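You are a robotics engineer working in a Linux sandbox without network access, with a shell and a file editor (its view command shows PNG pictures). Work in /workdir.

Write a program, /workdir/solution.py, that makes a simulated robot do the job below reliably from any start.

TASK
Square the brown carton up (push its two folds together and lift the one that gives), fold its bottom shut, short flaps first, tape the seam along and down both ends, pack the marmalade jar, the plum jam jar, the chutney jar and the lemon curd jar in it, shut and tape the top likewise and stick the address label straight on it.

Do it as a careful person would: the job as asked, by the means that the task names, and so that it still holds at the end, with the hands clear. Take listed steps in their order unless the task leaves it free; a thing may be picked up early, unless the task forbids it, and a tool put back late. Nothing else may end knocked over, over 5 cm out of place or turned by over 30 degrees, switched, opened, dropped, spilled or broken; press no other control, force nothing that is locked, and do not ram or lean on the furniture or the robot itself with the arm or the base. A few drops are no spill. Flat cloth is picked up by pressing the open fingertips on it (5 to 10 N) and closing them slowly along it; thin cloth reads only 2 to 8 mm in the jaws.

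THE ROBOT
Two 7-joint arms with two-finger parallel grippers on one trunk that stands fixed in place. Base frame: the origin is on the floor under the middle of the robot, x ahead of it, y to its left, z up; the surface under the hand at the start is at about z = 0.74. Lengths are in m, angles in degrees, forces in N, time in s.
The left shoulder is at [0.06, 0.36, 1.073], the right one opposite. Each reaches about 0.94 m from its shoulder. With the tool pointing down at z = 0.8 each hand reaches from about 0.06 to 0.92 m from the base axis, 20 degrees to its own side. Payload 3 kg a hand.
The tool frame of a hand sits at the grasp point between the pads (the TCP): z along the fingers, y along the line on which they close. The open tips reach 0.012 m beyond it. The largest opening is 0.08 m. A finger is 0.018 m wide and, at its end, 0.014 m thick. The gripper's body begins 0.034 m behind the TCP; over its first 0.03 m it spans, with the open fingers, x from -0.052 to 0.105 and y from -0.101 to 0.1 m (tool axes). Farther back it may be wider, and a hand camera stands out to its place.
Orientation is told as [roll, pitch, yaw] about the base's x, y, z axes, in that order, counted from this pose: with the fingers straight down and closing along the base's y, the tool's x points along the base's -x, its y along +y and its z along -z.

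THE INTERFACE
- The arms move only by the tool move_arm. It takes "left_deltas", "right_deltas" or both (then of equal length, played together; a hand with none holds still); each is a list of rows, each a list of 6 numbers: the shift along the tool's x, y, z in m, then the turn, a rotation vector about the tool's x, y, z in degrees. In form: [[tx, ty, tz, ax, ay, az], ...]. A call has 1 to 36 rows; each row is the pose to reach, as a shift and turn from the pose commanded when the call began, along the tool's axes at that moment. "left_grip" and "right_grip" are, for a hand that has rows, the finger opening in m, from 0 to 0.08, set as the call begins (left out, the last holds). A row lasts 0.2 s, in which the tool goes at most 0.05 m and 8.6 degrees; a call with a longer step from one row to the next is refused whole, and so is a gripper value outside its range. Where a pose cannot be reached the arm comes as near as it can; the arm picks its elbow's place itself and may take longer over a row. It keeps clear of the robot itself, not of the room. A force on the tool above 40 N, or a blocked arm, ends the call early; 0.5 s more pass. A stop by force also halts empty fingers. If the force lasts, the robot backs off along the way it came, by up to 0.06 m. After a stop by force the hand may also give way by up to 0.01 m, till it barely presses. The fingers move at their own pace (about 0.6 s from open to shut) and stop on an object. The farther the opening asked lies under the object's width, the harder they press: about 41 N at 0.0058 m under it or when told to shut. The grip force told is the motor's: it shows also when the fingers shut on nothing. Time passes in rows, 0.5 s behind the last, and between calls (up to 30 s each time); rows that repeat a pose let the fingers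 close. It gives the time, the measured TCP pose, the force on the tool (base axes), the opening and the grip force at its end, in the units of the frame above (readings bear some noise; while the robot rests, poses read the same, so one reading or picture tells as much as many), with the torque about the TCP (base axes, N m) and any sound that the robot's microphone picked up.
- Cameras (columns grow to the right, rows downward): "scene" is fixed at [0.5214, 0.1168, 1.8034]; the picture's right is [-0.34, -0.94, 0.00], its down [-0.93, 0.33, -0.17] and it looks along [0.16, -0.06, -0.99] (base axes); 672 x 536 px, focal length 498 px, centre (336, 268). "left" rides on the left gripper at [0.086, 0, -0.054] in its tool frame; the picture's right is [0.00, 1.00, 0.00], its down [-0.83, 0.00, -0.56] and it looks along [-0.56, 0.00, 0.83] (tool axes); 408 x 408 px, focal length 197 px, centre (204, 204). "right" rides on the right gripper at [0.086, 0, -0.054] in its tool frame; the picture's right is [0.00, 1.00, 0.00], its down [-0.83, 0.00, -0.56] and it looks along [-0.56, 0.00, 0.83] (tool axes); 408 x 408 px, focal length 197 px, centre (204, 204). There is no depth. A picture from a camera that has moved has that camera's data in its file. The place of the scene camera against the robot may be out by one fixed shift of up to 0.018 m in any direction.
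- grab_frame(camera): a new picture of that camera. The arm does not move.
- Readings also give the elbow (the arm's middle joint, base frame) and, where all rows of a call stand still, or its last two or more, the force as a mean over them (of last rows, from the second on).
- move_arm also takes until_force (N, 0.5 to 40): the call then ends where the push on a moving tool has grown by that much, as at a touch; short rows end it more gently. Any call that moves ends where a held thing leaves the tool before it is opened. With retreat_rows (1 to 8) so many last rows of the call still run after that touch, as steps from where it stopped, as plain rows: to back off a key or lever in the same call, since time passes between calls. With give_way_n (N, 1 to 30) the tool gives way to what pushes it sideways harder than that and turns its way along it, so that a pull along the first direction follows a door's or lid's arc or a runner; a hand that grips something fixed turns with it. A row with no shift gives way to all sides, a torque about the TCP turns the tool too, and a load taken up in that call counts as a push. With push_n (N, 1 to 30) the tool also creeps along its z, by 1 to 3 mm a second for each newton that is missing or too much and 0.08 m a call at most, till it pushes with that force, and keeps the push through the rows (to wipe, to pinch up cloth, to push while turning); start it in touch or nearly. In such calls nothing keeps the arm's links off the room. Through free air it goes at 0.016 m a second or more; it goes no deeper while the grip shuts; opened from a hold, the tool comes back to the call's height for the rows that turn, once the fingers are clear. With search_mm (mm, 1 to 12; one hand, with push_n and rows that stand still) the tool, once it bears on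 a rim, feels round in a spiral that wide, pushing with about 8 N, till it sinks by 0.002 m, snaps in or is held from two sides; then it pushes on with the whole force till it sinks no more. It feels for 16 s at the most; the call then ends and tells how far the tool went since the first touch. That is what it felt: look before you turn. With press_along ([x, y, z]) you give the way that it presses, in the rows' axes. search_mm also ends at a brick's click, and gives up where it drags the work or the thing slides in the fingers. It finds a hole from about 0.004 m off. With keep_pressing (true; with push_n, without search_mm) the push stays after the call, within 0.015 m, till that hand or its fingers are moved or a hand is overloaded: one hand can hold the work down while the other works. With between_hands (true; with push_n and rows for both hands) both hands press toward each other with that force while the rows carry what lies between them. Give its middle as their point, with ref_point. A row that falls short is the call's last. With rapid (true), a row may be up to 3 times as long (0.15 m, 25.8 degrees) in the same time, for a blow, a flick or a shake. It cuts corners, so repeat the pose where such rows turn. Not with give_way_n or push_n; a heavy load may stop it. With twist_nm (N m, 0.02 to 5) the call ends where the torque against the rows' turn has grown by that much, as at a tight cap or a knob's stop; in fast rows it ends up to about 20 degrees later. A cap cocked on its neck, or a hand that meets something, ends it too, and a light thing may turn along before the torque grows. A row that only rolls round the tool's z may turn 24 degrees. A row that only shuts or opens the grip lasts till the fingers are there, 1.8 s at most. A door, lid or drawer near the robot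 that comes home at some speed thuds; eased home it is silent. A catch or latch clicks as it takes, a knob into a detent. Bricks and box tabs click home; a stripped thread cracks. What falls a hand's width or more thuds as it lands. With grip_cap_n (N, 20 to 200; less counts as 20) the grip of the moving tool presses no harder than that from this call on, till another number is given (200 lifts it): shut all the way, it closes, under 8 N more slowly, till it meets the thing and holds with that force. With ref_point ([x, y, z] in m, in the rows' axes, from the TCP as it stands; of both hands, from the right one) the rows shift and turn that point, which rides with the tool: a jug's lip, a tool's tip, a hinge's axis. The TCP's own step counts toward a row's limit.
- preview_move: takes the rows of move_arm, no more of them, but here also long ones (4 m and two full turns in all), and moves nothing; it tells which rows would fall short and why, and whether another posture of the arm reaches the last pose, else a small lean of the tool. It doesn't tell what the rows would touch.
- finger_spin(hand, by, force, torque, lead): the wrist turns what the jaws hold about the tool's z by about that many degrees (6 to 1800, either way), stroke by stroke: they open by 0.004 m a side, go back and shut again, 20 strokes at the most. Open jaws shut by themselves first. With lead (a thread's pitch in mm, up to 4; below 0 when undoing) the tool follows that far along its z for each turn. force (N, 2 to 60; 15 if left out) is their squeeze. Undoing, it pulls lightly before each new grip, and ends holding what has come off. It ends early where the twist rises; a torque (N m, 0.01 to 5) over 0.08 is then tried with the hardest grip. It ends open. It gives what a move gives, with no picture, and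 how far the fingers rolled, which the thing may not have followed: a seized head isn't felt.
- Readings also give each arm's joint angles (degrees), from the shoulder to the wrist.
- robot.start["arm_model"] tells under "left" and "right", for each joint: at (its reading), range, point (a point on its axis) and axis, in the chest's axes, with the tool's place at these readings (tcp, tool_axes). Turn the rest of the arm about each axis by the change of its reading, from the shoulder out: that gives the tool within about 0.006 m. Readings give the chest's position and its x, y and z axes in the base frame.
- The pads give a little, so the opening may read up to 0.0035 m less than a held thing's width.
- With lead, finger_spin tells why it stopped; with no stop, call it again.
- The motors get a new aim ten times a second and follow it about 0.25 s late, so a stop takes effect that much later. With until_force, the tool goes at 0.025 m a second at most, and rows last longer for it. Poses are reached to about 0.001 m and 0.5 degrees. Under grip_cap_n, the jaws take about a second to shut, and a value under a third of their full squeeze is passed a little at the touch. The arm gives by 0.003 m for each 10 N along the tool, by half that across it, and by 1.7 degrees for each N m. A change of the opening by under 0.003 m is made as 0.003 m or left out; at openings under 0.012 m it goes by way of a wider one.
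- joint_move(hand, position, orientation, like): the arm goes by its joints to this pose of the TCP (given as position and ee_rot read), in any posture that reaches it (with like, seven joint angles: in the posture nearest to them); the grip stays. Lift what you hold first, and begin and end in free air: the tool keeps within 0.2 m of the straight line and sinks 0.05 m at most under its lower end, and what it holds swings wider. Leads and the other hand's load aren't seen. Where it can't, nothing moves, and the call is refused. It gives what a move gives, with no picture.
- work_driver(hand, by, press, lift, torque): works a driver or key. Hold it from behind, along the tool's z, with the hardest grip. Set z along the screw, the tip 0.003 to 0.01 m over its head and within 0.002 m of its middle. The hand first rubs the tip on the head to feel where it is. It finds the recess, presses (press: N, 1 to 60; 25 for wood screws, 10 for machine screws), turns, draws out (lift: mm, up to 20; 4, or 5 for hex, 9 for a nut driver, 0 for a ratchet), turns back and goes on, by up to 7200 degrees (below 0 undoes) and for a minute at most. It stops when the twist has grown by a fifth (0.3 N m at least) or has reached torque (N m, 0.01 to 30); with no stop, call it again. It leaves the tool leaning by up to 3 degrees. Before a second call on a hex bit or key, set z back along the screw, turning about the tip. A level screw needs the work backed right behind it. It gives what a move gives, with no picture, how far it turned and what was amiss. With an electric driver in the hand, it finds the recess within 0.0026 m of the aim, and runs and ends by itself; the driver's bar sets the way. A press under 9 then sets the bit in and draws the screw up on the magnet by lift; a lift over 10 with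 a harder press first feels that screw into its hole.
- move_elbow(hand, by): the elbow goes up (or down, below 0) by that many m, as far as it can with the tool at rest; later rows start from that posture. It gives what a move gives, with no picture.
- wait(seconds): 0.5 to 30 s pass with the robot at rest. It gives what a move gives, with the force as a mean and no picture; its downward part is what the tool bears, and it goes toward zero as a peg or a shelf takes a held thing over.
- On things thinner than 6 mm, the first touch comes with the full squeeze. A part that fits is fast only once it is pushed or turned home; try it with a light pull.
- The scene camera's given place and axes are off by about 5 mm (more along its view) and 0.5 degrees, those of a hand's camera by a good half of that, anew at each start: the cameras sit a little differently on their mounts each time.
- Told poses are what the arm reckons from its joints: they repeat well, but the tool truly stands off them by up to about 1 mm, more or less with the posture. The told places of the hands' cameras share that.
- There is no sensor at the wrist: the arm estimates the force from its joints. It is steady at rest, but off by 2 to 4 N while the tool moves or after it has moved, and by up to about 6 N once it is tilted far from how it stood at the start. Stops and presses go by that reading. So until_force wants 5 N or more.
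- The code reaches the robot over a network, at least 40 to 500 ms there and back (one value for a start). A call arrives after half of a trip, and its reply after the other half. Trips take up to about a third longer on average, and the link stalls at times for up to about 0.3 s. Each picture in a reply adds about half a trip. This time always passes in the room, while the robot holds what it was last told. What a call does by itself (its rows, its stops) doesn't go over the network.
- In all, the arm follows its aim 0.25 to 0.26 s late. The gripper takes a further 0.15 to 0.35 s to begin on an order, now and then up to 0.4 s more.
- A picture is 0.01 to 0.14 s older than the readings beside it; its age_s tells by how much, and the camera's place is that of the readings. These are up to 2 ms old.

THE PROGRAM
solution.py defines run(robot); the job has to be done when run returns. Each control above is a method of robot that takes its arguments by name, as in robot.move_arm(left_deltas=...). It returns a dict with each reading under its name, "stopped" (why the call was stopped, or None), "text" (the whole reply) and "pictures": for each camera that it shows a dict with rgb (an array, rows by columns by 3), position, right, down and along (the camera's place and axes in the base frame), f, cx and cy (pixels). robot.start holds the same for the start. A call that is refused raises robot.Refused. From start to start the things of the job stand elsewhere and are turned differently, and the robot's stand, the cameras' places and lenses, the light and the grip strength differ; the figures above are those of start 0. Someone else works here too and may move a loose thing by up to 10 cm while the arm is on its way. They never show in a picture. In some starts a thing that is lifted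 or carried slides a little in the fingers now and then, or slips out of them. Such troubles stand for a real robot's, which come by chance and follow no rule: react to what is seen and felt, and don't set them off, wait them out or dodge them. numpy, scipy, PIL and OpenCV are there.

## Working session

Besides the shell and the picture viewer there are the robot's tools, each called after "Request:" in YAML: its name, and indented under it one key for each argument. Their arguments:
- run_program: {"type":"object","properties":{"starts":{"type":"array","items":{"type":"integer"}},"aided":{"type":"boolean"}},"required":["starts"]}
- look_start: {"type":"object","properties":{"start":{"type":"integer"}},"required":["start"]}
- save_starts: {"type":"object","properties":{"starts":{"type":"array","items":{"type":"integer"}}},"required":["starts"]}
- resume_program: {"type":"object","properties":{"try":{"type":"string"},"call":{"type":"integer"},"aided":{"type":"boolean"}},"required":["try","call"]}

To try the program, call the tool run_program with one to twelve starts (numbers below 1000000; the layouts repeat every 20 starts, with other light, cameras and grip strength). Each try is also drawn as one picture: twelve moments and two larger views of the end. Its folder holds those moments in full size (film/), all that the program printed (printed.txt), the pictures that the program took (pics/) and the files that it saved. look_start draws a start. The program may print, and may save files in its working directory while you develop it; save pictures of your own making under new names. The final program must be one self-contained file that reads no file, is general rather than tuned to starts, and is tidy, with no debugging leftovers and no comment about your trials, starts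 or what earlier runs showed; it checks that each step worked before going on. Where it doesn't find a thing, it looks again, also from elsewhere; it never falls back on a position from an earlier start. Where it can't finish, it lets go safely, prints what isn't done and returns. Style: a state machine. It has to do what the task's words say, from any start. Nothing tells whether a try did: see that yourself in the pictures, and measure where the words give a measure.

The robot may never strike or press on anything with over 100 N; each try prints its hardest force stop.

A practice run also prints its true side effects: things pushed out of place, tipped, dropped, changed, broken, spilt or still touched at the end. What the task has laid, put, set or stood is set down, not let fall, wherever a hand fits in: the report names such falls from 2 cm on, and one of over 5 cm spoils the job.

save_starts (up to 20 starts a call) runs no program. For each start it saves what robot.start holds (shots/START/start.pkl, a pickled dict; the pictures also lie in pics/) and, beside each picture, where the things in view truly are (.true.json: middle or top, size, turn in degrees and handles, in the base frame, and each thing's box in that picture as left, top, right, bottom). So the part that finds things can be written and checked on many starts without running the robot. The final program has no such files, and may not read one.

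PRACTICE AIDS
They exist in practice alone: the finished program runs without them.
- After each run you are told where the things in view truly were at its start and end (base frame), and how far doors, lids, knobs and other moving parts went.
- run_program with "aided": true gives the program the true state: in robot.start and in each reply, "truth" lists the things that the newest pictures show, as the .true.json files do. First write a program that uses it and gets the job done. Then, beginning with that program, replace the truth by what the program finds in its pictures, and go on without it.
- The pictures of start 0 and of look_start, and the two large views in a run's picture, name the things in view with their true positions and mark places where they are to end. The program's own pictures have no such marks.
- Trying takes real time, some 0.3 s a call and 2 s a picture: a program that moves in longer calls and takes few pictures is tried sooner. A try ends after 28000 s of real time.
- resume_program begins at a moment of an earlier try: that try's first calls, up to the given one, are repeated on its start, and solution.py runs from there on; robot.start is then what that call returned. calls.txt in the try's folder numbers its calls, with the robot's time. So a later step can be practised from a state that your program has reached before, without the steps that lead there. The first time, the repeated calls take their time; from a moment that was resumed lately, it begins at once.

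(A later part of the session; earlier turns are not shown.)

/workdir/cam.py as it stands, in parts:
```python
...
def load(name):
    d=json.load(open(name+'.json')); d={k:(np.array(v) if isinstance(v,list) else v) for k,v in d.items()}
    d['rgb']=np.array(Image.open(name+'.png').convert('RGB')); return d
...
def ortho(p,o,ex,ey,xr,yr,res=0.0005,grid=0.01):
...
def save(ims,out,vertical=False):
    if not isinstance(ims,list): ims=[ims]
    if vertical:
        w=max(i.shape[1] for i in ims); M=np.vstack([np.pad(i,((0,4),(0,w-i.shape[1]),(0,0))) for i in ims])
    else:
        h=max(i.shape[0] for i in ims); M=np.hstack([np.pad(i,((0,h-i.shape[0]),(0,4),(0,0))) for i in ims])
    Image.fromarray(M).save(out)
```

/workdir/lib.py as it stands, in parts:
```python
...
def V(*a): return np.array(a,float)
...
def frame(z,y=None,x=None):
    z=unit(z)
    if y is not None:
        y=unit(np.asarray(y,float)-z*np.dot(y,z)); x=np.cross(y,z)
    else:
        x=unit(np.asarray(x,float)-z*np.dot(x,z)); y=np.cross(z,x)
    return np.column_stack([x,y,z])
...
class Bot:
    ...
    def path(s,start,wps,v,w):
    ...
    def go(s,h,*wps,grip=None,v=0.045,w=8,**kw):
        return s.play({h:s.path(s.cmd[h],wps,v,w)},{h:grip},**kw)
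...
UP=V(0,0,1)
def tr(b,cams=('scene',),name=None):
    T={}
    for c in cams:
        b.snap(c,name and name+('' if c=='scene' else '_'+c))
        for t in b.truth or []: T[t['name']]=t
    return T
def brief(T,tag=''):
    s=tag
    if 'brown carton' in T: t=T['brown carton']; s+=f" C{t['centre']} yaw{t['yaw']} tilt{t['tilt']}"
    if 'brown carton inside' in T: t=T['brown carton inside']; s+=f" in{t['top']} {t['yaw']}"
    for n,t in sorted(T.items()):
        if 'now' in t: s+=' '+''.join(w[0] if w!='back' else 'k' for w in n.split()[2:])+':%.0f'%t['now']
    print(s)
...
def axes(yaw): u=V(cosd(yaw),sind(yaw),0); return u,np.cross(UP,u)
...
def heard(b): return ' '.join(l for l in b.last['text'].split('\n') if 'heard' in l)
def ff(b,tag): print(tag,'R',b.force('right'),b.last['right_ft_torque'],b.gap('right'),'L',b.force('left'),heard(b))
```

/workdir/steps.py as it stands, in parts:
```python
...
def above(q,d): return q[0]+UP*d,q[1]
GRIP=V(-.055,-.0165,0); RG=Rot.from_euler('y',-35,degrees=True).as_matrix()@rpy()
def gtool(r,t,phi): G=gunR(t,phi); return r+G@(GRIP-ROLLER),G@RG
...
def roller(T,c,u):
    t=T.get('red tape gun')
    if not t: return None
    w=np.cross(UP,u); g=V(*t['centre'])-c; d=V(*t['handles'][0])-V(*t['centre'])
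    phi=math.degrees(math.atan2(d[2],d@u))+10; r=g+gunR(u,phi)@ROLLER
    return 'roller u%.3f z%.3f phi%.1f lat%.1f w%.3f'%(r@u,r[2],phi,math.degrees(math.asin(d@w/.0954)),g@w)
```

Request:
resume_program:
  try: "027_start5"
  call: 82
  aided: true

```text
start 5: the program ran to its end; ended at 172 s after 27 calls; force stops 0; side effects: none; picture: runs/029_start5/film.png
truly, at the start (base frame, m): brown carton middle [0.498, -0.186, 0.742], turned -77.0 degrees; marmalade jar middle [0.458, 0.146, 0.771], turned -103.0 degrees; brown carton inside top [0.454, -0.196, 0.818], turned -77.0 degrees; plum jam jar middle [0.456, 0.064, 0.771], turned -94.0 degrees; chutney jar middle [0.54, 0.145, 0.771], turned -85.0 degrees; lemon curd jar middle [0.538, 0.063, 0.771], turned -76.0 degrees; address label middle [0.644, 0.118, 0.815], turned -87.0 degrees; brown carton back top flap middle [0.617, -0.312, 0.751], turned to 0.0 degrees (shut 90.0, open 0.0); carton leaflet middle [0.861, -0.288, 0.873], turned -82.0 degrees; brown carton right top flap middle [0.62, -0.343, 0.744], turned to -0.0 degrees (shut 90.0, open 0.0); brown carton back wall middle [0.531, -0.332, 0.751], turned to 178.0 degrees (shut 90.0, open 0.0); label feeder middle [0.67, 0.12, 0.777], turned -87.0 degrees; brown carton front top flap middle [0.584, -0.166, 0.742], turned to 0.0 degrees (shut 90.0, open 0.0); brown carton right wall middle [0.538, -0.362, 0.744], turned to 2.0 degrees (shut 90.0, open 0.0); brown carton left top flap middle [0.574, -0.138, 0.748], turned to 0.0 degrees (shut 90.0, open 0.0); brown carton left wall middle [0.491, -0.156, 0.748], turned to 2.0 degrees (shut 90.0, open 0.0)
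truly, at the end (base frame, m): brown carton middle [0.379, -0.205, 0.866], turned -99.0 degrees; marmalade jar middle [0.458, 0.146, 0.771], turned -103.0 degrees; brown carton inside top [0.455, -0.216, 0.911], turned -99.0 degrees; plum jam jar middle [0.456, 0.064, 0.771], turned -94.0 degrees; chutney jar middle [0.54, 0.145, 0.771], turned -85.0 degrees; lemon curd jar middle [0.538, 0.063, 0.771], turned -76.0 degrees; address label middle [0.644, 0.118, 0.815], turned -87.0 degrees; brown carton right bottom flap middle [0.445, -0.287, 0.913], turned to 90.0 degrees (shut 90.0, open 0.0); brown carton front bottom flap middle [0.416, -0.21, 0.917], turned to 90.3 degrees (shut 90.0, open 0.0); brown carton right wall middle [0.438, -0.325, 0.866], turned to 87.5 degrees (shut 90.0, open 0.0); brown carton back bottom flap middle [0.492, -0.228, 0.917], turned to 90.3 degrees (shut 90.0, open 0.0); brown carton back wall middle [0.53, -0.234, 0.866], turned to 92.5 degrees (shut 90.0, open 0.0); brown carton right top flap middle [0.438, -0.324, 0.782], turned to 1.5 degrees (shut 90.0, open 0.0); brown carton front top flap middle [0.379, -0.205, 0.778], turned to -0.1 degrees (shut 90.0, open 0.0); brown carton back top flap middle [0.529, -0.234, 0.778], turned to 1.6 degrees (shut 90.0, open 0.0); red tape gun middle [0.592, -0.37, 0.769], turned -168.0 degrees
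truly, parts that move: brown carton back top flap turns from 90 (shut) to 0 (open) degrees: 0 at the start, 0 to 1.6 on the way, 1.6 at the end; brown carton right top flap turns from 90 (shut) to 0 (open) degrees: -0 at the start, -0 to 1.5 on the way, 1.5 at the end; brown carton back wall turns from 90 (shut) to 0 (open) degrees: 178 at the start, 92.5 to 178 on the way, 92.5 at the end; brown carton front top flap turns from 90 (shut) to 0 (open) degrees: 0 at the start, -0.3 to 0.9 on the way, -0.1 at the end; brown carton right wall turns from 90 (shut) to 0 (open) degrees: 2 at the start, 2 to 87.5 on the way, 87.5 at the end; brown carton left top flap turns from 90 (shut) to 0 (open) degrees: 0 at the start, -0.9 to 0 on the way, -0.9 at the end; brown carton left wall turns from 90 (shut) to 0 (open) degrees: 2 at the start, 2 to 87.5 on the way, 87.5 at the end; brown carton left bottom flap turns from 90 (shut) to 0 (open) degrees: 90 at the start, 90 to 90.3 on the way, 90 at the end
hold R [-1.9 -0.2  5.5] [0.97, -0.56, -0.25] 0.0221 L [-2.7 -0.7 13.4] 
(0.1, 0.011, 50) R [-2.4  0.4  8.1] [1.04, -0.36, 0.2] 0.0221 L [-1.5 -1.1 13.2] 
(0.108, 0.01, 45) R [-2.3 -0.3  4.3] [0.99, -0.49, -0.09] 0.0221 L [-1.9 -1.1 13.2] 
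(0.115, 0.005, 40) R [-2.1 -1.7 -4.2] [-0.35, -0.3, -0.05] 0.0221 L [-2.6 -1.1 13.4] 
     roller u0.120 z-0.001 phi41.9 lat-6.6 w0.005 [0.379, -0.206, 0.866]
(0.117, -0.004, 35) R [-3.1 -2.6 -4.5] [-0.31, -0.33, -0.05] 0.0221 L [-2.3 -0.6 13.7] 
(0.115, -0.012, 30) R [-2.9 -2.6 -4.8] [-0.08, -0.28, -0.26] 0.0221 L [-2.2 -0.6 13.6] 
     roller u0.123 z-0.018 phi32.4 lat-6.6 w0.006 [0.379, -0.206, 0.866]
(0.111, -0.012, 30) R [-3.8 -7.5 -2.7] [-0.46, -0.14, -0.27] 0.0221 L [-1.8 -1.1 13. ] 
  off right 0.0067 3.5
(0.107, -0.012, 30) R [-3.7 -8.5 -2.3] [-1.04, -0.44, -0.11] 0.0221 L [-2.2  0.  13.5] 
     roller u0.122 z-0.021 phi33.8 lat-6.1 w0.005 [0.379, -0.205, 0.867]
  off right 0.0062 3.4
(0.107, -0.03, 30) R [-3.3 -9.  -3. ] [-0.87, -0.16, -0.15] 0.0221 L [-1.8  0.6 13.1] 
  off right 0.0066 3.2
(0.107, -0.05, 30) R [-4.2 -7.5 -2.6] [-0.73, -0.2, -0.28] 0.0221 L [-2.3  1.5 14.2] 
     roller u0.120 z-0.059 phi33.5 lat-6.0 w0.005 [0.38, -0.205, 0.866]
(0.107, -0.065, 30) R [-2.9 -6.9 -2.1] [-0.65, -0.34, -0.19] 0.0221 L [-1.5  0.5 13. ] 
0.125 
0.14 
0.155 heard: snap
0.17 
0.185 
0.2 
0.23 
away R [-2.3 -1.7 -4.4] [-0.33, -0.29, -0.07] 0.0223 L [-1.7  0.5 12.8] 
STOP stopped in row 4 (right hand): the held thing left the tool; the commanded pose is now the measured one
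 C[0.379, -0.205, 0.866] yaw-99.0 tilt90 in[0.455, -0.216, 0.911] -99.0 kbf:90 ktf:2 kw:92 fbf:90 ftf:-0 lbf:90 ltf:-1 lw:88 rbf:90 rtf:2 rw:88
```

```bash
cd /workdir
tail -30 runs/029_start5/calls.txt | tr '\n' ';'; python3 - <<'E'
from PIL import Image
import glob
r='runs/029_start5/'
P=sorted(glob.glob(r+'pics/*scene.png')); print(P)
ims=[Image.open(p).crop((200,200,536,536)).resize((520,520),Image.LANCZOS) for p in P]+[Image.open(r+'end_left.png').resize((520,520),Image.LANCZOS)]
M=Image.new('RGB',(1560,1040))
for i,m in enumerate(ims[:6]): M.paste(m,(i%3*520,i//3*520))
M.save('/tmp/g.png')
E
```

```text
80 140.0 s move_arm;81 140.1 s grab_frame;82 140.4 s grab_frame;83 141.5 s move_arm;84 143.1 s move_arm;85 144.6 s move_arm;86 146.2 s move_arm;87 146.3 s grab_frame;88 148.0 s move_arm;89 149.3 s move_arm;90 149.4 s grab_frame;91 150.4 s move_arm;92 151.2 s move_arm;93 151.3 s grab_frame;94 152.5 s move_arm;95 153.9 s move_arm;96 154.0 s grab_frame;97 155.2 s move_arm;98 156.4 s move_arm;99 157.4 s move_arm;100 158.3 s move_arm;101 159.3 s move_arm;102 160.3 s move_arm;103 161.3 s move_arm;104 162.7 s move_arm;105 164.6 s move_arm;106 166.4 s move_arm;107 171.8 s move_arm;108 171.9 s grab_frame;109 172.2 s grab_frame;['runs/029_start5/pics/118_scene.png', 'runs/029_start5/pics/121_scene.png', 'runs/029_start5/pics/124_scene.png', 'runs/029_start5/pics/127_scene.png', 'runs/029_start5/pics/141_scene.png']
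```

View /tmp/g.png

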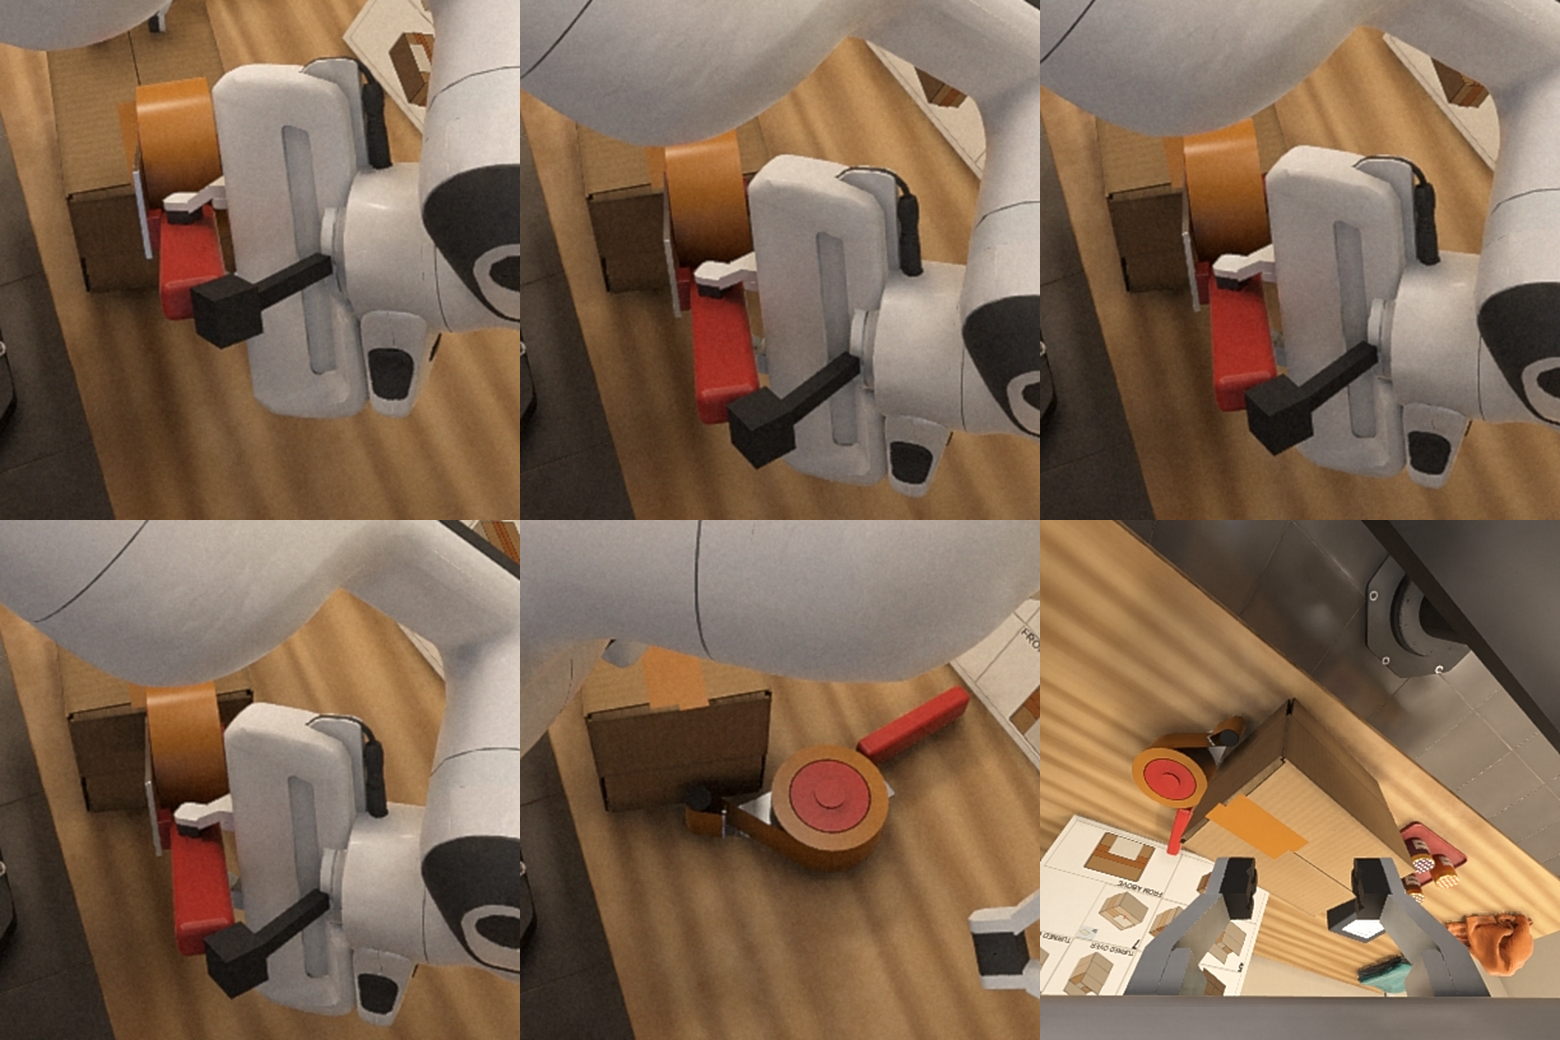

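```bash
cd /workdir; sed -i "s/from_euler('y',-35,/from_euler('y',-29,/" steps.py
cat > solution.py <<'E'
import sys
sys.path.insert(0,'/workdir')
from steps import *
def run(robot):
    b=Bot(robot); c=V(.4535,-.2195,.917); u,w=axes(-98)
    b.go('left',above(b.cmd['left'],-.008),v=.004); ff(b,'hold')
    def P(a,z,f): return gtool(c+a*u+UP*z,u,f)
    for a,z,f,pic in((.095,.012,70,0),(.106,.011,70,1),(.113,.008,45,0),(.115,.003,25,1),(.115,-.004,10,1),(.115,-.015,10,0),(.115,-.03,10,0),(.115,-.045,10,0),(.115,-.06,10,1),(.115,-.075,10,0)):
        b.go('right',P(a,z,f),v=.006,w=4); ff(b,(a,z,f))
        if pic: T=tr(b); print('    ',roller(T,c,u),T.get('brown carton',{}).get('centre'))
    for a in(.13,.14,.15,.16,.17):
        b.go('right',P(a,-.075,10),v=.008,w=3); print(a,heard(b))
    b.go('right',P(.3,.05,70),v=.02,w=5); ff(b,'away')
    b.go('left',above(b.cmd['left'],.1),(c+.16*u-.1*w+UP*.08,frame(z=-UP,x=u*.7-w*.7))); brief(tr(b,('left',),'end'))
E
```

```text
(no output)
```

Request:
resume_program:
  try: "027_start5"
  call: 82
  aided: true

```text
start 5: the program ran to its end; ended at 174 s after 23 calls; force stops 0; side effects: parcel gun is still touched; picture: runs/030_start5/film.png
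truly, at the start (base frame, m): brown carton middle [0.498, -0.186, 0.742], turned -77.0 degrees; marmalade jar middle [0.458, 0.146, 0.771], turned -103.0 degrees; brown carton inside top [0.454, -0.196, 0.818], turned -77.0 degrees; plum jam jar middle [0.456, 0.064, 0.771], turned -94.0 degrees; chutney jar middle [0.54, 0.145, 0.771], turned -85.0 degrees; lemon curd jar middle [0.538, 0.063, 0.771], turned -76.0 degrees; address label middle [0.644, 0.118, 0.815], turned -87.0 degrees; brown carton back top flap middle [0.617, -0.312, 0.751], turned to 0.0 degrees (shut 90.0, open 0.0); carton leaflet middle [0.861, -0.288, 0.873], turned -82.0 degrees; brown carton right top flap middle [0.62, -0.343, 0.744], turned to -0.0 degrees (shut 90.0, open 0.0); brown carton back wall middle [0.531, -0.332, 0.751], turned to 178.0 degrees (shut 90.0, open 0.0); label feeder middle [0.67, 0.12, 0.777], turned -87.0 degrees; brown carton front top flap middle [0.584, -0.166, 0.742], turned to 0.0 degrees (shut 90.0, open 0.0); brown carton right wall middle [0.538, -0.362, 0.744], turned to 2.0 degrees (shut 90.0, open 0.0); brown carton left top flap middle [0.574, -0.138, 0.748], turned to 0.0 degrees (shut 90.0, open 0.0); brown carton left wall middle [0.491, -0.156, 0.748], turned to 2.0 degrees (shut 90.0, open 0.0)
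truly, at the end (base frame, m): brown carton middle [0.378, -0.205, 0.866], turned -98.0 degrees; marmalade jar middle [0.458, 0.146, 0.771], turned -103.0 degrees; brown carton inside top [0.454, -0.216, 0.911], turned -98.0 degrees; plum jam jar middle [0.456, 0.064, 0.771], turned -94.0 degrees; chutney jar middle [0.54, 0.145, 0.771], turned -85.0 degrees; lemon curd jar middle [0.538, 0.063, 0.771], turned -76.0 degrees; address label middle [0.644, 0.118, 0.815], turned -87.0 degrees; red tape gun middle [0.413, -0.518, 1.119], turned 75.0 degrees; brown carton right bottom flap middle [0.445, -0.288, 0.913], turned to 90.0 degrees (shut 90.0, open 0.0); brown carton right wall middle [0.438, -0.325, 0.866], turned to 87.4 degrees (shut 90.0, open 0.0); brown carton front bottom flap middle [0.416, -0.211, 0.917], turned to 90.3 degrees (shut 90.0, open 0.0); brown carton back bottom flap middle [0.492, -0.228, 0.917], turned to 90.3 degrees (shut 90.0, open 0.0); brown carton right top flap middle [0.438, -0.324, 0.782], turned to 1.2 degrees (shut 90.0, open 0.0); brown carton left bottom flap middle [0.462, -0.151, 0.913], turned to 90.1 degrees (shut 90.0, open 0.0); brown carton back wall middle [0.529, -0.234, 0.866], turned to 92.6 degrees (shut 90.0, open 0.0); brown carton front top flap middle [0.378, -0.205, 0.778], turned to 0.1 degrees (shut 90.0, open 0.0)
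truly, parts that move: brown carton back top flap turns from 90 (shut) to 0 (open) degrees: 0 at the start, 0 to 2.5 on the way, 2.5 at the end; brown carton right top flap turns from 90 (shut) to 0 (open) degrees: -0 at the start, -0 to 1.2 on the way, 1.2 at the end; brown carton back wall turns from 90 (shut) to 0 (open) degrees: 178 at the start, 92.6 to 178 on the way, 92.6 at the end; brown carton front top flap turns from 90 (shut) to 0 (open) degrees: 0 at the start, -0.2 to 0.9 on the way, 0.1 at the end; brown carton right wall turns from 90 (shut) to 0 (open) degrees: 2 at the start, 2 to 87.4 on the way, 87.4 at the end; brown carton left top flap turns from 90 (shut) to 0 (open) degrees: 0 at the start, -0.9 to 0 on the way, -0.9 at the end; brown carton left wall turns from 90 (shut) to 0 (open) degrees: 2 at the start, 2 to 87.4 on the way, 87.4 at the end; brown carton left bottom flap turns from 90 (shut) to 0 (open) degrees: 90 at the start, 90 to 90.1 on the way, 90.1 at the end
hold R [-1.8 -0.1  5.3] [0.97, -0.55, -0.24] 0.0221 L [-2.7 -0.2 14. ] 
(0.095, 0.012, 70) R [-0.5 -0.8  9.6] [0.67, -0.35, 0.08] 0.023 L [-1.9 -1.  13.2] heard: rip, rip
(0.106, 0.011, 70) R [-1.4  0.9  8.2] [0.55, -0.32, 0.05] 0.023 L [-2.4 -0.7 13.9] 
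     roller u0.094 z0.013 phi67.0 lat-1.7 w0.001 [0.379, -0.206, 0.866]
(0.113, 0.008, 45) R [-3.2 -1.5 -4.4] [-0.09, -0.43, -0.17] 0.0223 L [-2.1  0.  14.4] 
(0.115, 0.003, 25) R [-2.8 -2.5 -4.7] [-0.27, -0.37, -0.27] 0.0223 L [-2.  -0.5 14.1] 
     roller u0.124 z-0.005 phi28.4 lat-2.1 w0.001 [0.379, -0.206, 0.866]
(0.115, -0.004, 10) R [-2.6 -2.3 -4.1] [-0.28, -0.47, -0.17] 0.0223 L [-2.  -0.9 14.1] 
     roller u0.124 z-0.012 phi13.0 lat-2.3 w0.000 [0.379, -0.206, 0.866]
(0.115, -0.015, 10) R [-2.6 -2.2 -3.4] [-0.42, -0.49, -0.01] 0.0223 L [-2.3 -0.7 14.7] 
(0.115, -0.03, 10) R [-2.  -1.7 -4.5] [-0.29, -0.3, -0.04] 0.0221 L [-2.1 -0.5 14.5] 
(0.115, -0.045, 10) R [-2.8 -1.4 -4.4] [-0.28, -0.39, -0.13] 0.0221 L [-2.1 -0.6 14.4] 
(0.115, -0.06, 10) R [-3.3 -2.4 -3.8] [-0.35, -0.44, -0.44] 0.0221 L [-2.1 -0.6 14.5] 
     roller u0.123 z-0.064 phi11.8 lat-2.3 w0.002 [0.379, -0.206, 0.866]
(0.115, -0.075, 10) R [-2.5 -1.8 -3.9] [-0.31, -0.38, -0.24] 0.0221 L [-1.6 -1.2 14. ] 
0.13 
0.14 
0.15 
0.16 heard: snap
0.17 
away R [-2.1 -1.6 -5.3] [-0.27, -0.09, -0.16] 0.0221 L [-2.2 -0.8 14.4] 
 C[0.378, -0.205, 0.866] yaw-98.0 tilt90 in[0.454, -0.216, 0.911] -98.0 kbf:90 fbf:90 ftf:0 rbf:90 rtf:1 rw:87
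```

```bash
cd /workdir; python3 - <<'E'
from PIL import Image
import glob
r='runs/030_start5/'
P=sorted(glob.glob(r+'pics/*scene.png')); print(P)
ims=[Image.open(p).crop((200,180,536,516)).resize((520,520),Image.LANCZOS) for p in P[:2]]+[Image.open(r+'end_left.png').resize((520,520),Image.LANCZOS)]
M=Image.new('RGB',(1560,520))
for i,m in enumerate(ims[:6]): M.paste(m,(i%3*520,i//3*520))
M.save('/tmp/g.png')
E
```

```text
['runs/030_start5/pics/117_scene.png', 'runs/030_start5/pics/120_scene.png', 'runs/030_start5/pics/122_scene.png', 'runs/030_start5/pics/127_scene.png']
```

View /tmp/g.png

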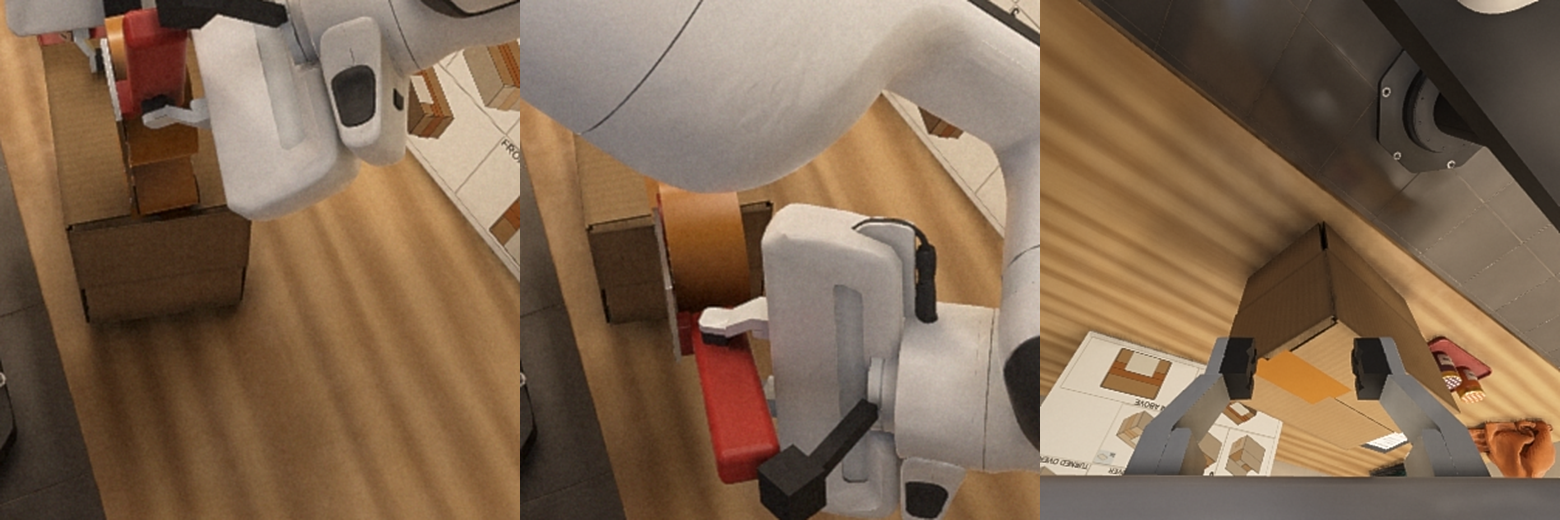

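```bash
cd /workdir; python3 - <<'E'
from cam import *
from lib import *
c=V(.4535,-.2195,.919); u,w=axes(-98)
ims=[ortho(load('runs/%s_start5/end_left'%r),c,u,w,(-.13,.13),(-.09,.09),res=.0005) for r in('028','029','030')]
save(ims,'/tmp/g.png')
E
```

```text
(no output)
```

View /tmp/g.png

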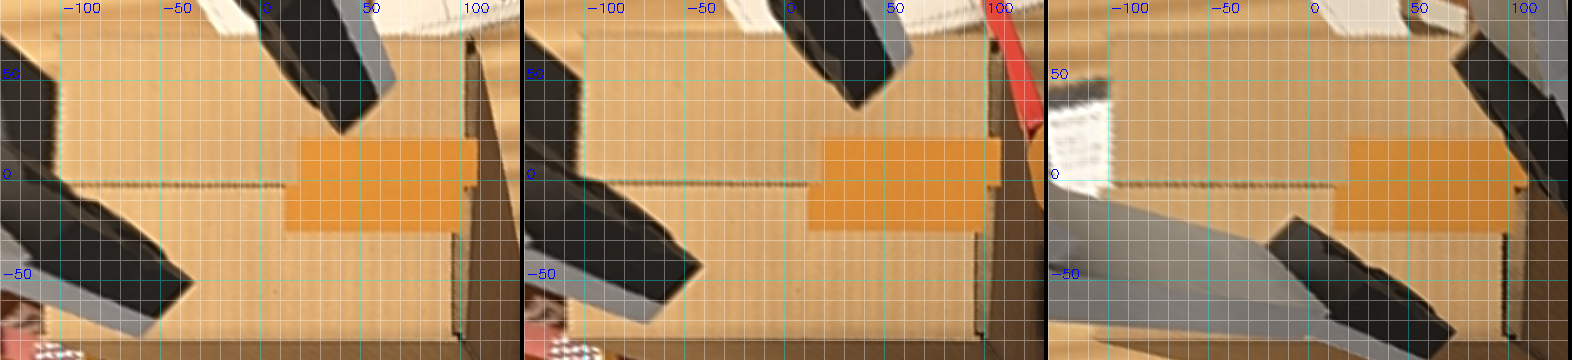

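```bash
cd /workdir
tail -24 runs/030_start5/calls.txt | tr '\n' ';'
cat > solution.py <<'E'
import sys
sys.path.insert(0,'/workdir')
from steps import *
def run(robot):
    b=Bot(robot); c=V(.4535,-.2195,.917); u,w=axes(-98)
    def P(a,z,f): return gtool(c+a*u+UP*z,u,f)
    for a,z,f,pic in((.115,.006,10,0),(.110,.005,10,0),(.107,.004,10,1),(.105,.0,10,0),(.105,-.01,10,0),(.105,-.02,10,1),(.105,-.03,10,0),(.105,-.045,10,0),(.105,-.06,10,1)):
        b.go('right',P(a,z,f),v=.004,w=4); ff(b,(a,z,f))
        if pic: T=tr(b); print('    ',roller(T,c,u),T.get('brown carton',{}).get('centre'))
    for a in(.13,.16):
        b.go('right',P(a,-.06,10),v=.008,w=3); print(a,heard(b))
    b.go('right',P(.3,.05,70),v=.02,w=5); ff(b,'away')
    b.go('left',above(b.cmd['left'],.1),(c+.16*u-.1*w+UP*.08,frame(z=-UP,x=u*.7-w*.7))); brief(tr(b,('left',),'end'))
E
```

```text
82 140.4 s grab_frame;83 141.4 s move_arm;84 143.8 s move_arm;85 144.8 s move_arm;86 144.9 s grab_frame;87 148.9 s move_arm;88 152.1 s move_arm;89 152.1 s grab_frame;90 154.8 s move_arm;91 154.8 s grab_frame;92 155.9 s move_arm;93 157.1 s move_arm;94 158.2 s move_arm;95 159.4 s move_arm;96 159.5 s grab_frame;97 160.8 s move_arm;98 161.7 s move_arm;99 162.7 s move_arm;100 163.7 s move_arm;101 164.7 s move_arm;102 165.7 s move_arm;103 168.8 s move_arm;104 174.2 s move_arm;105 174.3 s grab_frame;
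```

Request:
resume_program:
  try: "030_start5"
  call: 91
  aided: true

```text
start 5: the program ran to its end; ended at 177 s after 17 calls; force stops 0; side effects: parcel gun is still touched; picture: runs/031_start5/film.png
truly, at the start (base frame, m): brown carton middle [0.498, -0.186, 0.742], turned -77.0 degrees; marmalade jar middle [0.458, 0.146, 0.771], turned -103.0 degrees; brown carton inside top [0.454, -0.196, 0.818], turned -77.0 degrees; plum jam jar middle [0.456, 0.064, 0.771], turned -94.0 degrees; chutney jar middle [0.54, 0.145, 0.771], turned -85.0 degrees; lemon curd jar middle [0.538, 0.063, 0.771], turned -76.0 degrees; address label middle [0.644, 0.118, 0.815], turned -87.0 degrees; brown carton back top flap middle [0.617, -0.312, 0.751], turned to 0.0 degrees (shut 90.0, open 0.0); carton leaflet middle [0.861, -0.288, 0.873], turned -82.0 degrees; brown carton right top flap middle [0.62, -0.343, 0.744], turned to -0.0 degrees (shut 90.0, open 0.0); brown carton back wall middle [0.531, -0.332, 0.751], turned to 178.0 degrees (shut 90.0, open 0.0); label feeder middle [0.67, 0.12, 0.777], turned -87.0 degrees; brown carton front top flap middle [0.584, -0.166, 0.742], turned to 0.0 degrees (shut 90.0, open 0.0); brown carton right wall middle [0.538, -0.362, 0.744], turned to 2.0 degrees (shut 90.0, open 0.0); brown carton left top flap middle [0.574, -0.138, 0.748], turned to 0.0 degrees (shut 90.0, open 0.0); brown carton left wall middle [0.491, -0.156, 0.748], turned to 2.0 degrees (shut 90.0, open 0.0)
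truly, at the end (base frame, m): brown carton middle [0.381, -0.201, 0.866], turned -97.0 degrees; marmalade jar middle [0.458, 0.146, 0.771], turned -103.0 degrees; brown carton inside top [0.457, -0.211, 0.911], turned -97.0 degrees; plum jam jar middle [0.456, 0.064, 0.771], turned -94.0 degrees; chutney jar middle [0.54, 0.145, 0.771], turned -85.0 degrees; lemon curd jar middle [0.538, 0.063, 0.771], turned -76.0 degrees; address label middle [0.644, 0.118, 0.815], turned -87.0 degrees; red tape gun middle [0.416, -0.518, 1.118], turned 71.0 degrees; brown carton right bottom flap middle [0.449, -0.282, 0.913], turned to 90.0 degrees (shut 90.0, open 0.0); brown carton right wall middle [0.443, -0.319, 0.866], turned to 88.2 degrees (shut 90.0, open 0.0); brown carton front bottom flap middle [0.419, -0.206, 0.917], turned to 90.3 degrees (shut 90.0, open 0.0); brown carton back bottom flap middle [0.495, -0.22, 0.917], turned to 90.3 degrees (shut 90.0, open 0.0); brown carton right top flap middle [0.443, -0.318, 0.782], turned to 1.2 degrees (shut 90.0, open 0.0); brown carton left bottom flap middle [0.465, -0.145, 0.913], turned to 90.1 degrees (shut 90.0, open 0.0); brown carton front top flap middle [0.381, -0.201, 0.778], turned to 0.2 degrees (shut 90.0, open 0.0); brown carton back wall middle [0.533, -0.225, 0.866], turned to 91.8 degrees (shut 90.0, open 0.0)
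truly, parts that move: brown carton back top flap turns from 90 (shut) to 0 (open) degrees: 0 at the start, 0 to 0 on the way, 0 at the end; brown carton right top flap turns from 90 (shut) to 0 (open) degrees: -0 at the start, -0 to 1.2 on the way, 1.2 at the end; brown carton back wall turns from 90 (shut) to 0 (open) degrees: 178 at the start, 91.8 to 178 on the way, 91.8 at the end; brown carton front top flap turns from 90 (shut) to 0 (open) degrees: 0 at the start, -0.9 to 0.9 on the way, 0.2 at the end; brown carton right wall turns from 90 (shut) to 0 (open) degrees: 2 at the start, 2 to 88.2 on the way, 88.2 at the end; brown carton left top flap turns from 90 (shut) to 0 (open) degrees: 0 at the start, -0.9 to 0 on the way, -0.9 at the end; brown carton left wall turns from 90 (shut) to 0 (open) degrees: 2 at the start, 2 to 88.2 on the way, 88.2 at the end; brown carton left bottom flap turns from 90 (shut) to 0 (open) degrees: 90 at the start, 90 to 90.1 on the way, 90.1 at the end
(0.115, 0.006, 10) R [-3.  -4.7 -2. ] [-0.16, -0.51, -0.49] 0.0221 L [-1.5  0.  15. ] heard: rip
(0.11, 0.005, 10) R [ -4.5 -13.4   0.2] [-0.2, -0.34, -0.32] 0.0221 L [-1.   3.1 13.7] 
(0.107, 0.004, 10) R [ -5.2 -18.2   2.2] [-0.09, -0.3, -0.35] 0.0221 L [-0.4  6.5 13.7] 
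     roller u0.112 z0.006 phi10.0 lat-2.3 w0.002 [0.381, -0.203, 0.866]
(0.105, 0.0, 10) R [ -5.4 -22.4   5.6] [0.08, -0.27, -0.33] 0.0221 L [-0.2  9.8 13.1] 
(0.105, -0.01, 10) R [ -6.2 -22.8   7.2] [0.65, -0.43, -0.21] 0.0223 L [ 0.9 10.  13. ] 
(0.105, -0.02, 10) R [ -6.8 -20.7   6.3] [0.81, -0.5, 0.06] 0.0235 L [ 1.2  9.5 12.8] 
     roller u0.105 z0.008 phi2.7 lat-3.6 w0.003 [0.383, -0.199, 0.866]
(0.105, -0.03, 10) R [ -7.6 -18.1   5. ] [0.96, -0.45, 0.03] 0.0246 L [ 1.8  9.1 12.8] 
  off right 0.0029 3.1
(0.105, -0.045, 10) R [-4.  -4.6  2.8] [1.19, -0.51, -0.01] 0.0269 L [ 1.   8.7 12.9] 
  off right 0.0032 3.5
(0.105, -0.06, 10) R [-5.5 -4.5  3.8] [1.35, -0.67, 0.24] 0.029 L [ 1.   8.7 13. ] 
     roller u0.095 z0.017 phi-11.6 lat-2.8 w0.001 [0.383, -0.199, 0.866]
0.13 
0.16 heard: snap
away R [-2.1 -0.1 -4.8] [-0.24, -0.15, 0.07] 0.0221 L [-1.4  3.7 13.5] 
 C[0.381, -0.201, 0.866] yaw-97.0 tilt90 in[0.457, -0.211, 0.911] -97.0 kbf:90 fbf:90 ftf:0 rbf:90 rtf:1 rw:88
```

```bash
cd /workdir; python3 - <<'E'
from PIL import Image
import glob
r='runs/031_start5/'
P=sorted(glob.glob(r+'pics/*scene.png')); print(P)
ims=[Image.open(p).crop((200,230,436,466)).resize((520,520),Image.LANCZOS) for p in P[:2]]+[Image.open(r+'end_left.png').crop((80,80,330,330)).resize((520,520),Image.LANCZOS)]
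M=Image.new('RGB',(1560,520))
for i,m in enumerate(ims[:6]): M.paste(m,(i%3*520,i//3*520))
M.save('/tmp/g.png')
E
```

```text
['runs/031_start5/pics/124_scene.png', 'runs/031_start5/pics/128_scene.png', 'runs/031_start5/pics/132_scene.png', 'runs/031_start5/pics/136_scene.png']
```

View /tmp/g.png

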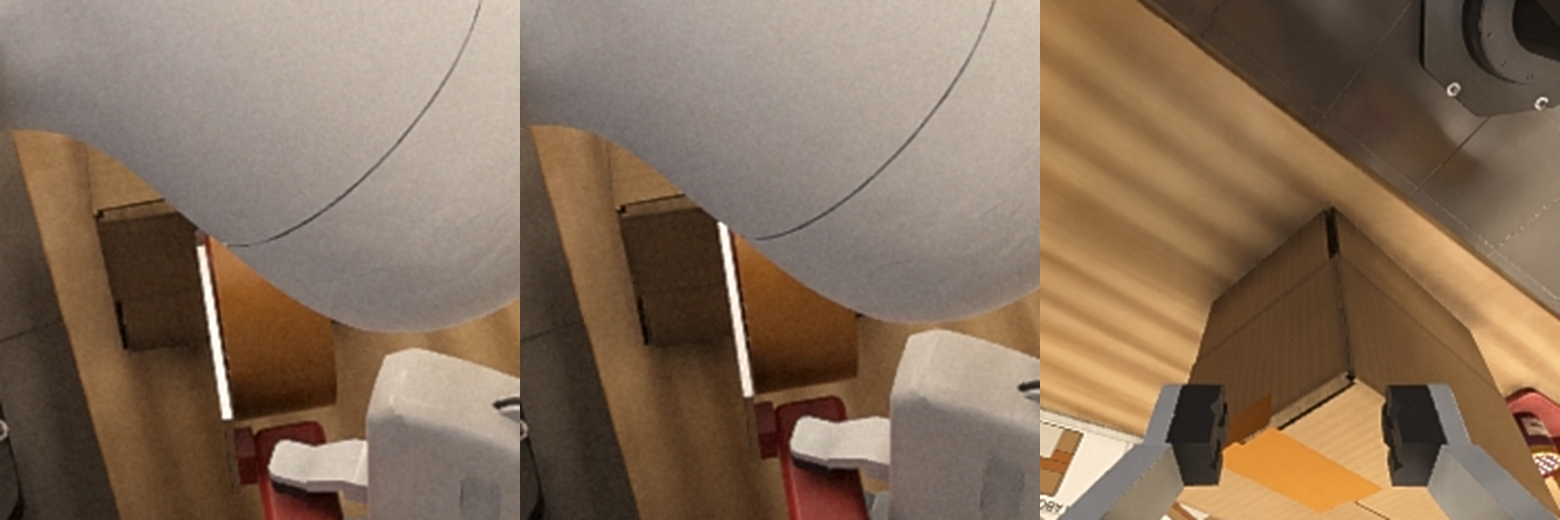

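```bash
cd /workdir; python3 - <<'E'
from cam import *
from lib import *
u,w=axes(-97); c=V(.457,-.212,.917)+.1083*u
a=ortho(load('runs/031_start5/end_left'),c,w,UP,(-.09,.09),(-.12,.02),res=.0003)
b=cv2.resize(load('runs/002_start6/leaf')['rgb'],None,fx=2,fy=2,interpolation=cv2.INTER_CUBIC)
save([a,b],'/tmp/g.png')
E
```

```text
(no output)
```

View /tmp/g.png

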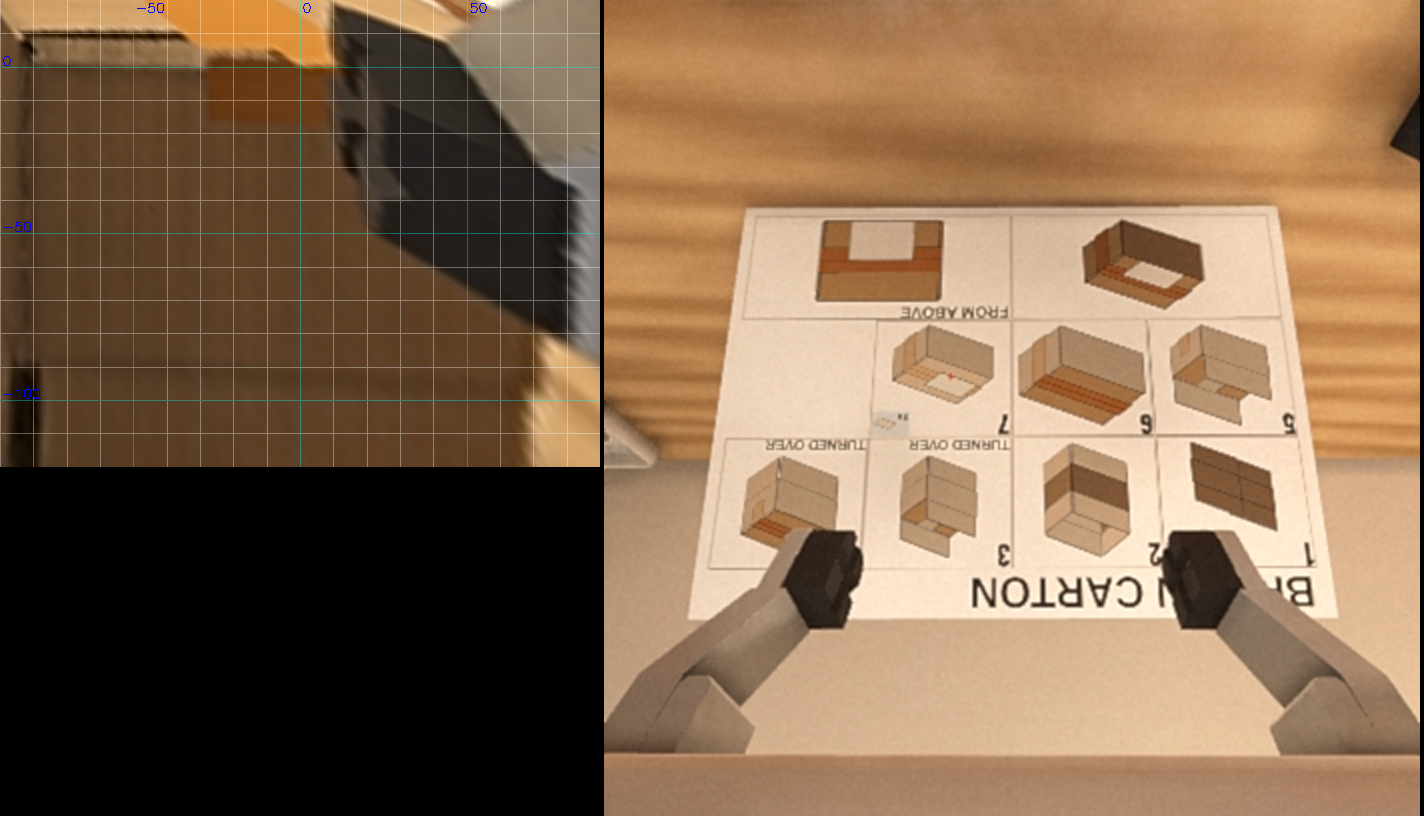

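```bash
cd /workdir
cat > solution.py <<'E'
import sys
sys.path.insert(0,'/workdir')
from steps import *
def run(robot):
    b=Bot(robot); c=V(.4535,-.2195,.917); u,w=axes(-98)
    def P(a,z,f): return gtool(c+a*u+UP*z,u,f)
    for a,z,f,pic in((.115,-.002,10,0),(.111,-.005,10,0),(.109,-.008,10,1),(.109,-.016,10,0),(.109,-.024,10,1),(.109,-.032,10,0),(.109,-.04,10,1),(.109,-.05,10,0),(.109,-.06,10,0),(.109,-.075,10,1)):
        b.go('right',P(a,z,f),v=.004,w=4); ff(b,(a,z,f))
        if pic: T=tr(b); print('    ',roller(T,c,u),T.get('brown carton',{}).get('centre'))
    for a in(.13,.16):
        b.go('right',P(a,-.06,10),v=.008,w=3); print(a,heard(b))
    b.go('right',P(.3,.05,70),v=.02,w=5); ff(b,'away')
    b.go('left',above(b.cmd['left'],.1),(c+.16*u-.13*w+UP*.08,frame(z=-UP,x=u*.8-w*.6))); brief(tr(b,('left',),'end'))
E
```

```text
(no output)
```

Request:
resume_program:
  try: "031_start5"
  call: 92
  aided: true

```text
start 5: the program ran to its end; ended at 180 s after 19 calls; force stops 0; side effects: parcel gun is still touched; picture: runs/032_start5/film.png
truly, at the start (base frame, m): brown carton middle [0.498, -0.186, 0.742], turned -77.0 degrees; marmalade jar middle [0.458, 0.146, 0.771], turned -103.0 degrees; brown carton inside top [0.454, -0.196, 0.818], turned -77.0 degrees; plum jam jar middle [0.456, 0.064, 0.771], turned -94.0 degrees; chutney jar middle [0.54, 0.145, 0.771], turned -85.0 degrees; lemon curd jar middle [0.538, 0.063, 0.771], turned -76.0 degrees; address label middle [0.644, 0.118, 0.815], turned -87.0 degrees; brown carton back top flap middle [0.617, -0.312, 0.751], turned to 0.0 degrees (shut 90.0, open 0.0); carton leaflet middle [0.861, -0.288, 0.873], turned -82.0 degrees; brown carton right top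 flap middle [0.62, -0.343, 0.744], turned to -0.0 degrees (shut 90.0, open 0.0); brown carton back wall middle [0.531, -0.332, 0.751], turned to 178.0 degrees (shut 90.0, open 0.0); label feeder middle [0.67, 0.12, 0.777], turned -87.0 degrees; brown carton front top flap middle [0.584, -0.166, 0.742], turned to 0.0 degrees (shut 90.0, open 0.0); brown carton right wall middle [0.538, -0.362, 0.744], turned to 2.0 degrees (shut 90.0, open 0.0); brown carton left top flap middle [0.574, -0.138, 0.748], turned to 0.0 degrees (shut 90.0, open 0.0); brown carton left wall middle [0.491, -0.156, 0.748], turned to 2.0 degrees (shut 90.0, open 0.0)
truly, at the end (base frame, m): brown carton middle [0.381, -0.202, 0.866], turned -97.0 degrees; marmalade jar middle [0.458, 0.146, 0.771], turned -103.0 degrees; brown carton inside top [0.457, -0.212, 0.911], turned -97.0 degrees; plum jam jar middle [0.456, 0.064, 0.771], turned -94.0 degrees; chutney jar middle [0.54, 0.145, 0.771], turned -85.0 degrees; lemon curd jar middle [0.538, 0.063, 0.771], turned -76.0 degrees; address label middle [0.644, 0.118, 0.815], turned -87.0 degrees; red tape gun middle [0.415, -0.519, 1.12], turned 64.0 degrees; brown carton right bottom flap middle [0.449, -0.283, 0.913], turned to 90.0 degrees (shut 90.0, open 0.0); brown carton right wall middle [0.443, -0.321, 0.866], turned to 87.7 degrees (shut 90.0, open 0.0); brown carton front bottom flap middle [0.418, -0.207, 0.917], turned to 90.3 degrees (shut 90.0, open 0.0); brown carton back bottom flap middle [0.494, -0.222, 0.917], turned to 90.3 degrees (shut 90.0, open 0.0); brown carton right top flap middle [0.443, -0.32, 0.782], turned to 1.2 degrees (shut 90.0, open 0.0); brown carton front top flap middle [0.381, -0.202, 0.778], turned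 to 0.7 degrees (shut 90.0, open 0.0); brown carton left bottom flap middle [0.463, -0.146, 0.913], turned to 90.1 degrees (shut 90.0, open 0.0); brown carton back wall middle [0.532, -0.227, 0.866], turned to 92.3 degrees (shut 90.0, open 0.0)
truly, parts that move: brown carton back top flap turns from 90 (shut) to 0 (open) degrees: 0 at the start, 0 to 0 on the way, 0 at the end; brown carton right top flap turns from 90 (shut) to 0 (open) degrees: -0 at the start, -0 to 1.2 on the way, 1.2 at the end; brown carton back wall turns from 90 (shut) to 0 (open) degrees: 178 at the start, 92.3 to 178 on the way, 92.3 at the end; brown carton front top flap turns from 90 (shut) to 0 (open) degrees: 0 at the start, -1 to 0.7 on the way, 0.7 at the end; brown carton right wall turns from 90 (shut) to 0 (open) degrees: 2 at the start, 2 to 87.7 on the way, 87.7 at the end; brown carton left top flap turns from 90 (shut) to 0 (open) degrees: 0 at the start, -0.9 to 0 on the way, -0.8 at the end; brown carton left wall turns from 90 (shut) to 0 (open) degrees: 2 at the start, 2 to 87.7 on the way, 87.7 at the end; brown carton left bottom flap turns from 90 (shut) to 0 (open) degrees: 90.1 at the start, 90.1 to 90.1 on the way, 90.1 at the end
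(0.115, -0.002, 10) R [ -3.8 -12.1   3.1] [0.51, -0.44, -0.22] 0.0221 L [-1.8  0.9 14. ] 
(0.111, -0.005, 10) R [ -4.8 -18.7   5.4] [0.72, -0.46, -0.21] 0.0221 L [-2.3  5.7 14. ] 
(0.109, -0.008, 10) R [ -5.1 -22.5   6.2] [0.75, -0.27, -0.11] 0.0223 L [-1.6  8.4 13.5] 
     roller u0.111 z0.008 phi6.4 lat-2.3 w0.001 [0.381, -0.202, 0.866]
(0.109, -0.016, 10) R [ -6.3 -23.1   6.7] [0.99, -0.34, 0.0] 0.023 L [-0.6  9.7 13.9] 
(0.109, -0.024, 10) R [ -6.3 -21.4   6. ] [0.86, -0.36, -0.02] 0.0239 L [ 0.5  8.8 13.2] 
     roller u0.107 z0.010 phi0.9 lat-3.0 w0.001 [0.383, -0.199, 0.866]
(0.109, -0.032, 10) R [ -7.  -18.1   5.7] [1.21, -0.53, 0.26] 0.0248 L [ 0.6  8.8 13.5] 
(0.109, -0.04, 10) R [ -7.4 -18.8   3.6] [0.97, -0.6, -0.11] 0.026 L [ 1.3  8.6 13.1] 
     roller u0.105 z0.010 phi-4.1 lat-3.2 w0.000 [0.384, -0.199, 0.866]
(0.109, -0.05, 10) R [-5.6 -8.6  3.4] [0.99, -0.66, 0.11] 0.0276 L [ 1.2  7.2 13. ] 
  off right 0.0028 3.2
(0.109, -0.06, 10) R [-5.1 -4.9  4. ] [1.37, -0.65, 0.24] 0.029 L [ 0.6  7.8 13.4] 
  off right 0.0027 3.5
(0.109, -0.075, 10) R [-6.  -5.   4.3] [1.51, -0.64, 0.3] 0.0311 L [ 0.7  7.9 13.4] 
     roller u0.101 z0.014 phi-15.7 lat-1.9 w-0.002 [0.384, -0.199, 0.866]
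0.13 
0.16 heard: snap
away R [-2.2 -0.5 -5.3] [-0.09, -0.16, 0.11] 0.0221 L [-0.7  2.7 13. ] 
 C[0.381, -0.202, 0.866] yaw-97.0 tilt90 in[0.457, -0.212, 0.911] -97.0 kbf:90 fbf:90 ftf:1 rbf:90 rtf:1 rw:88
```

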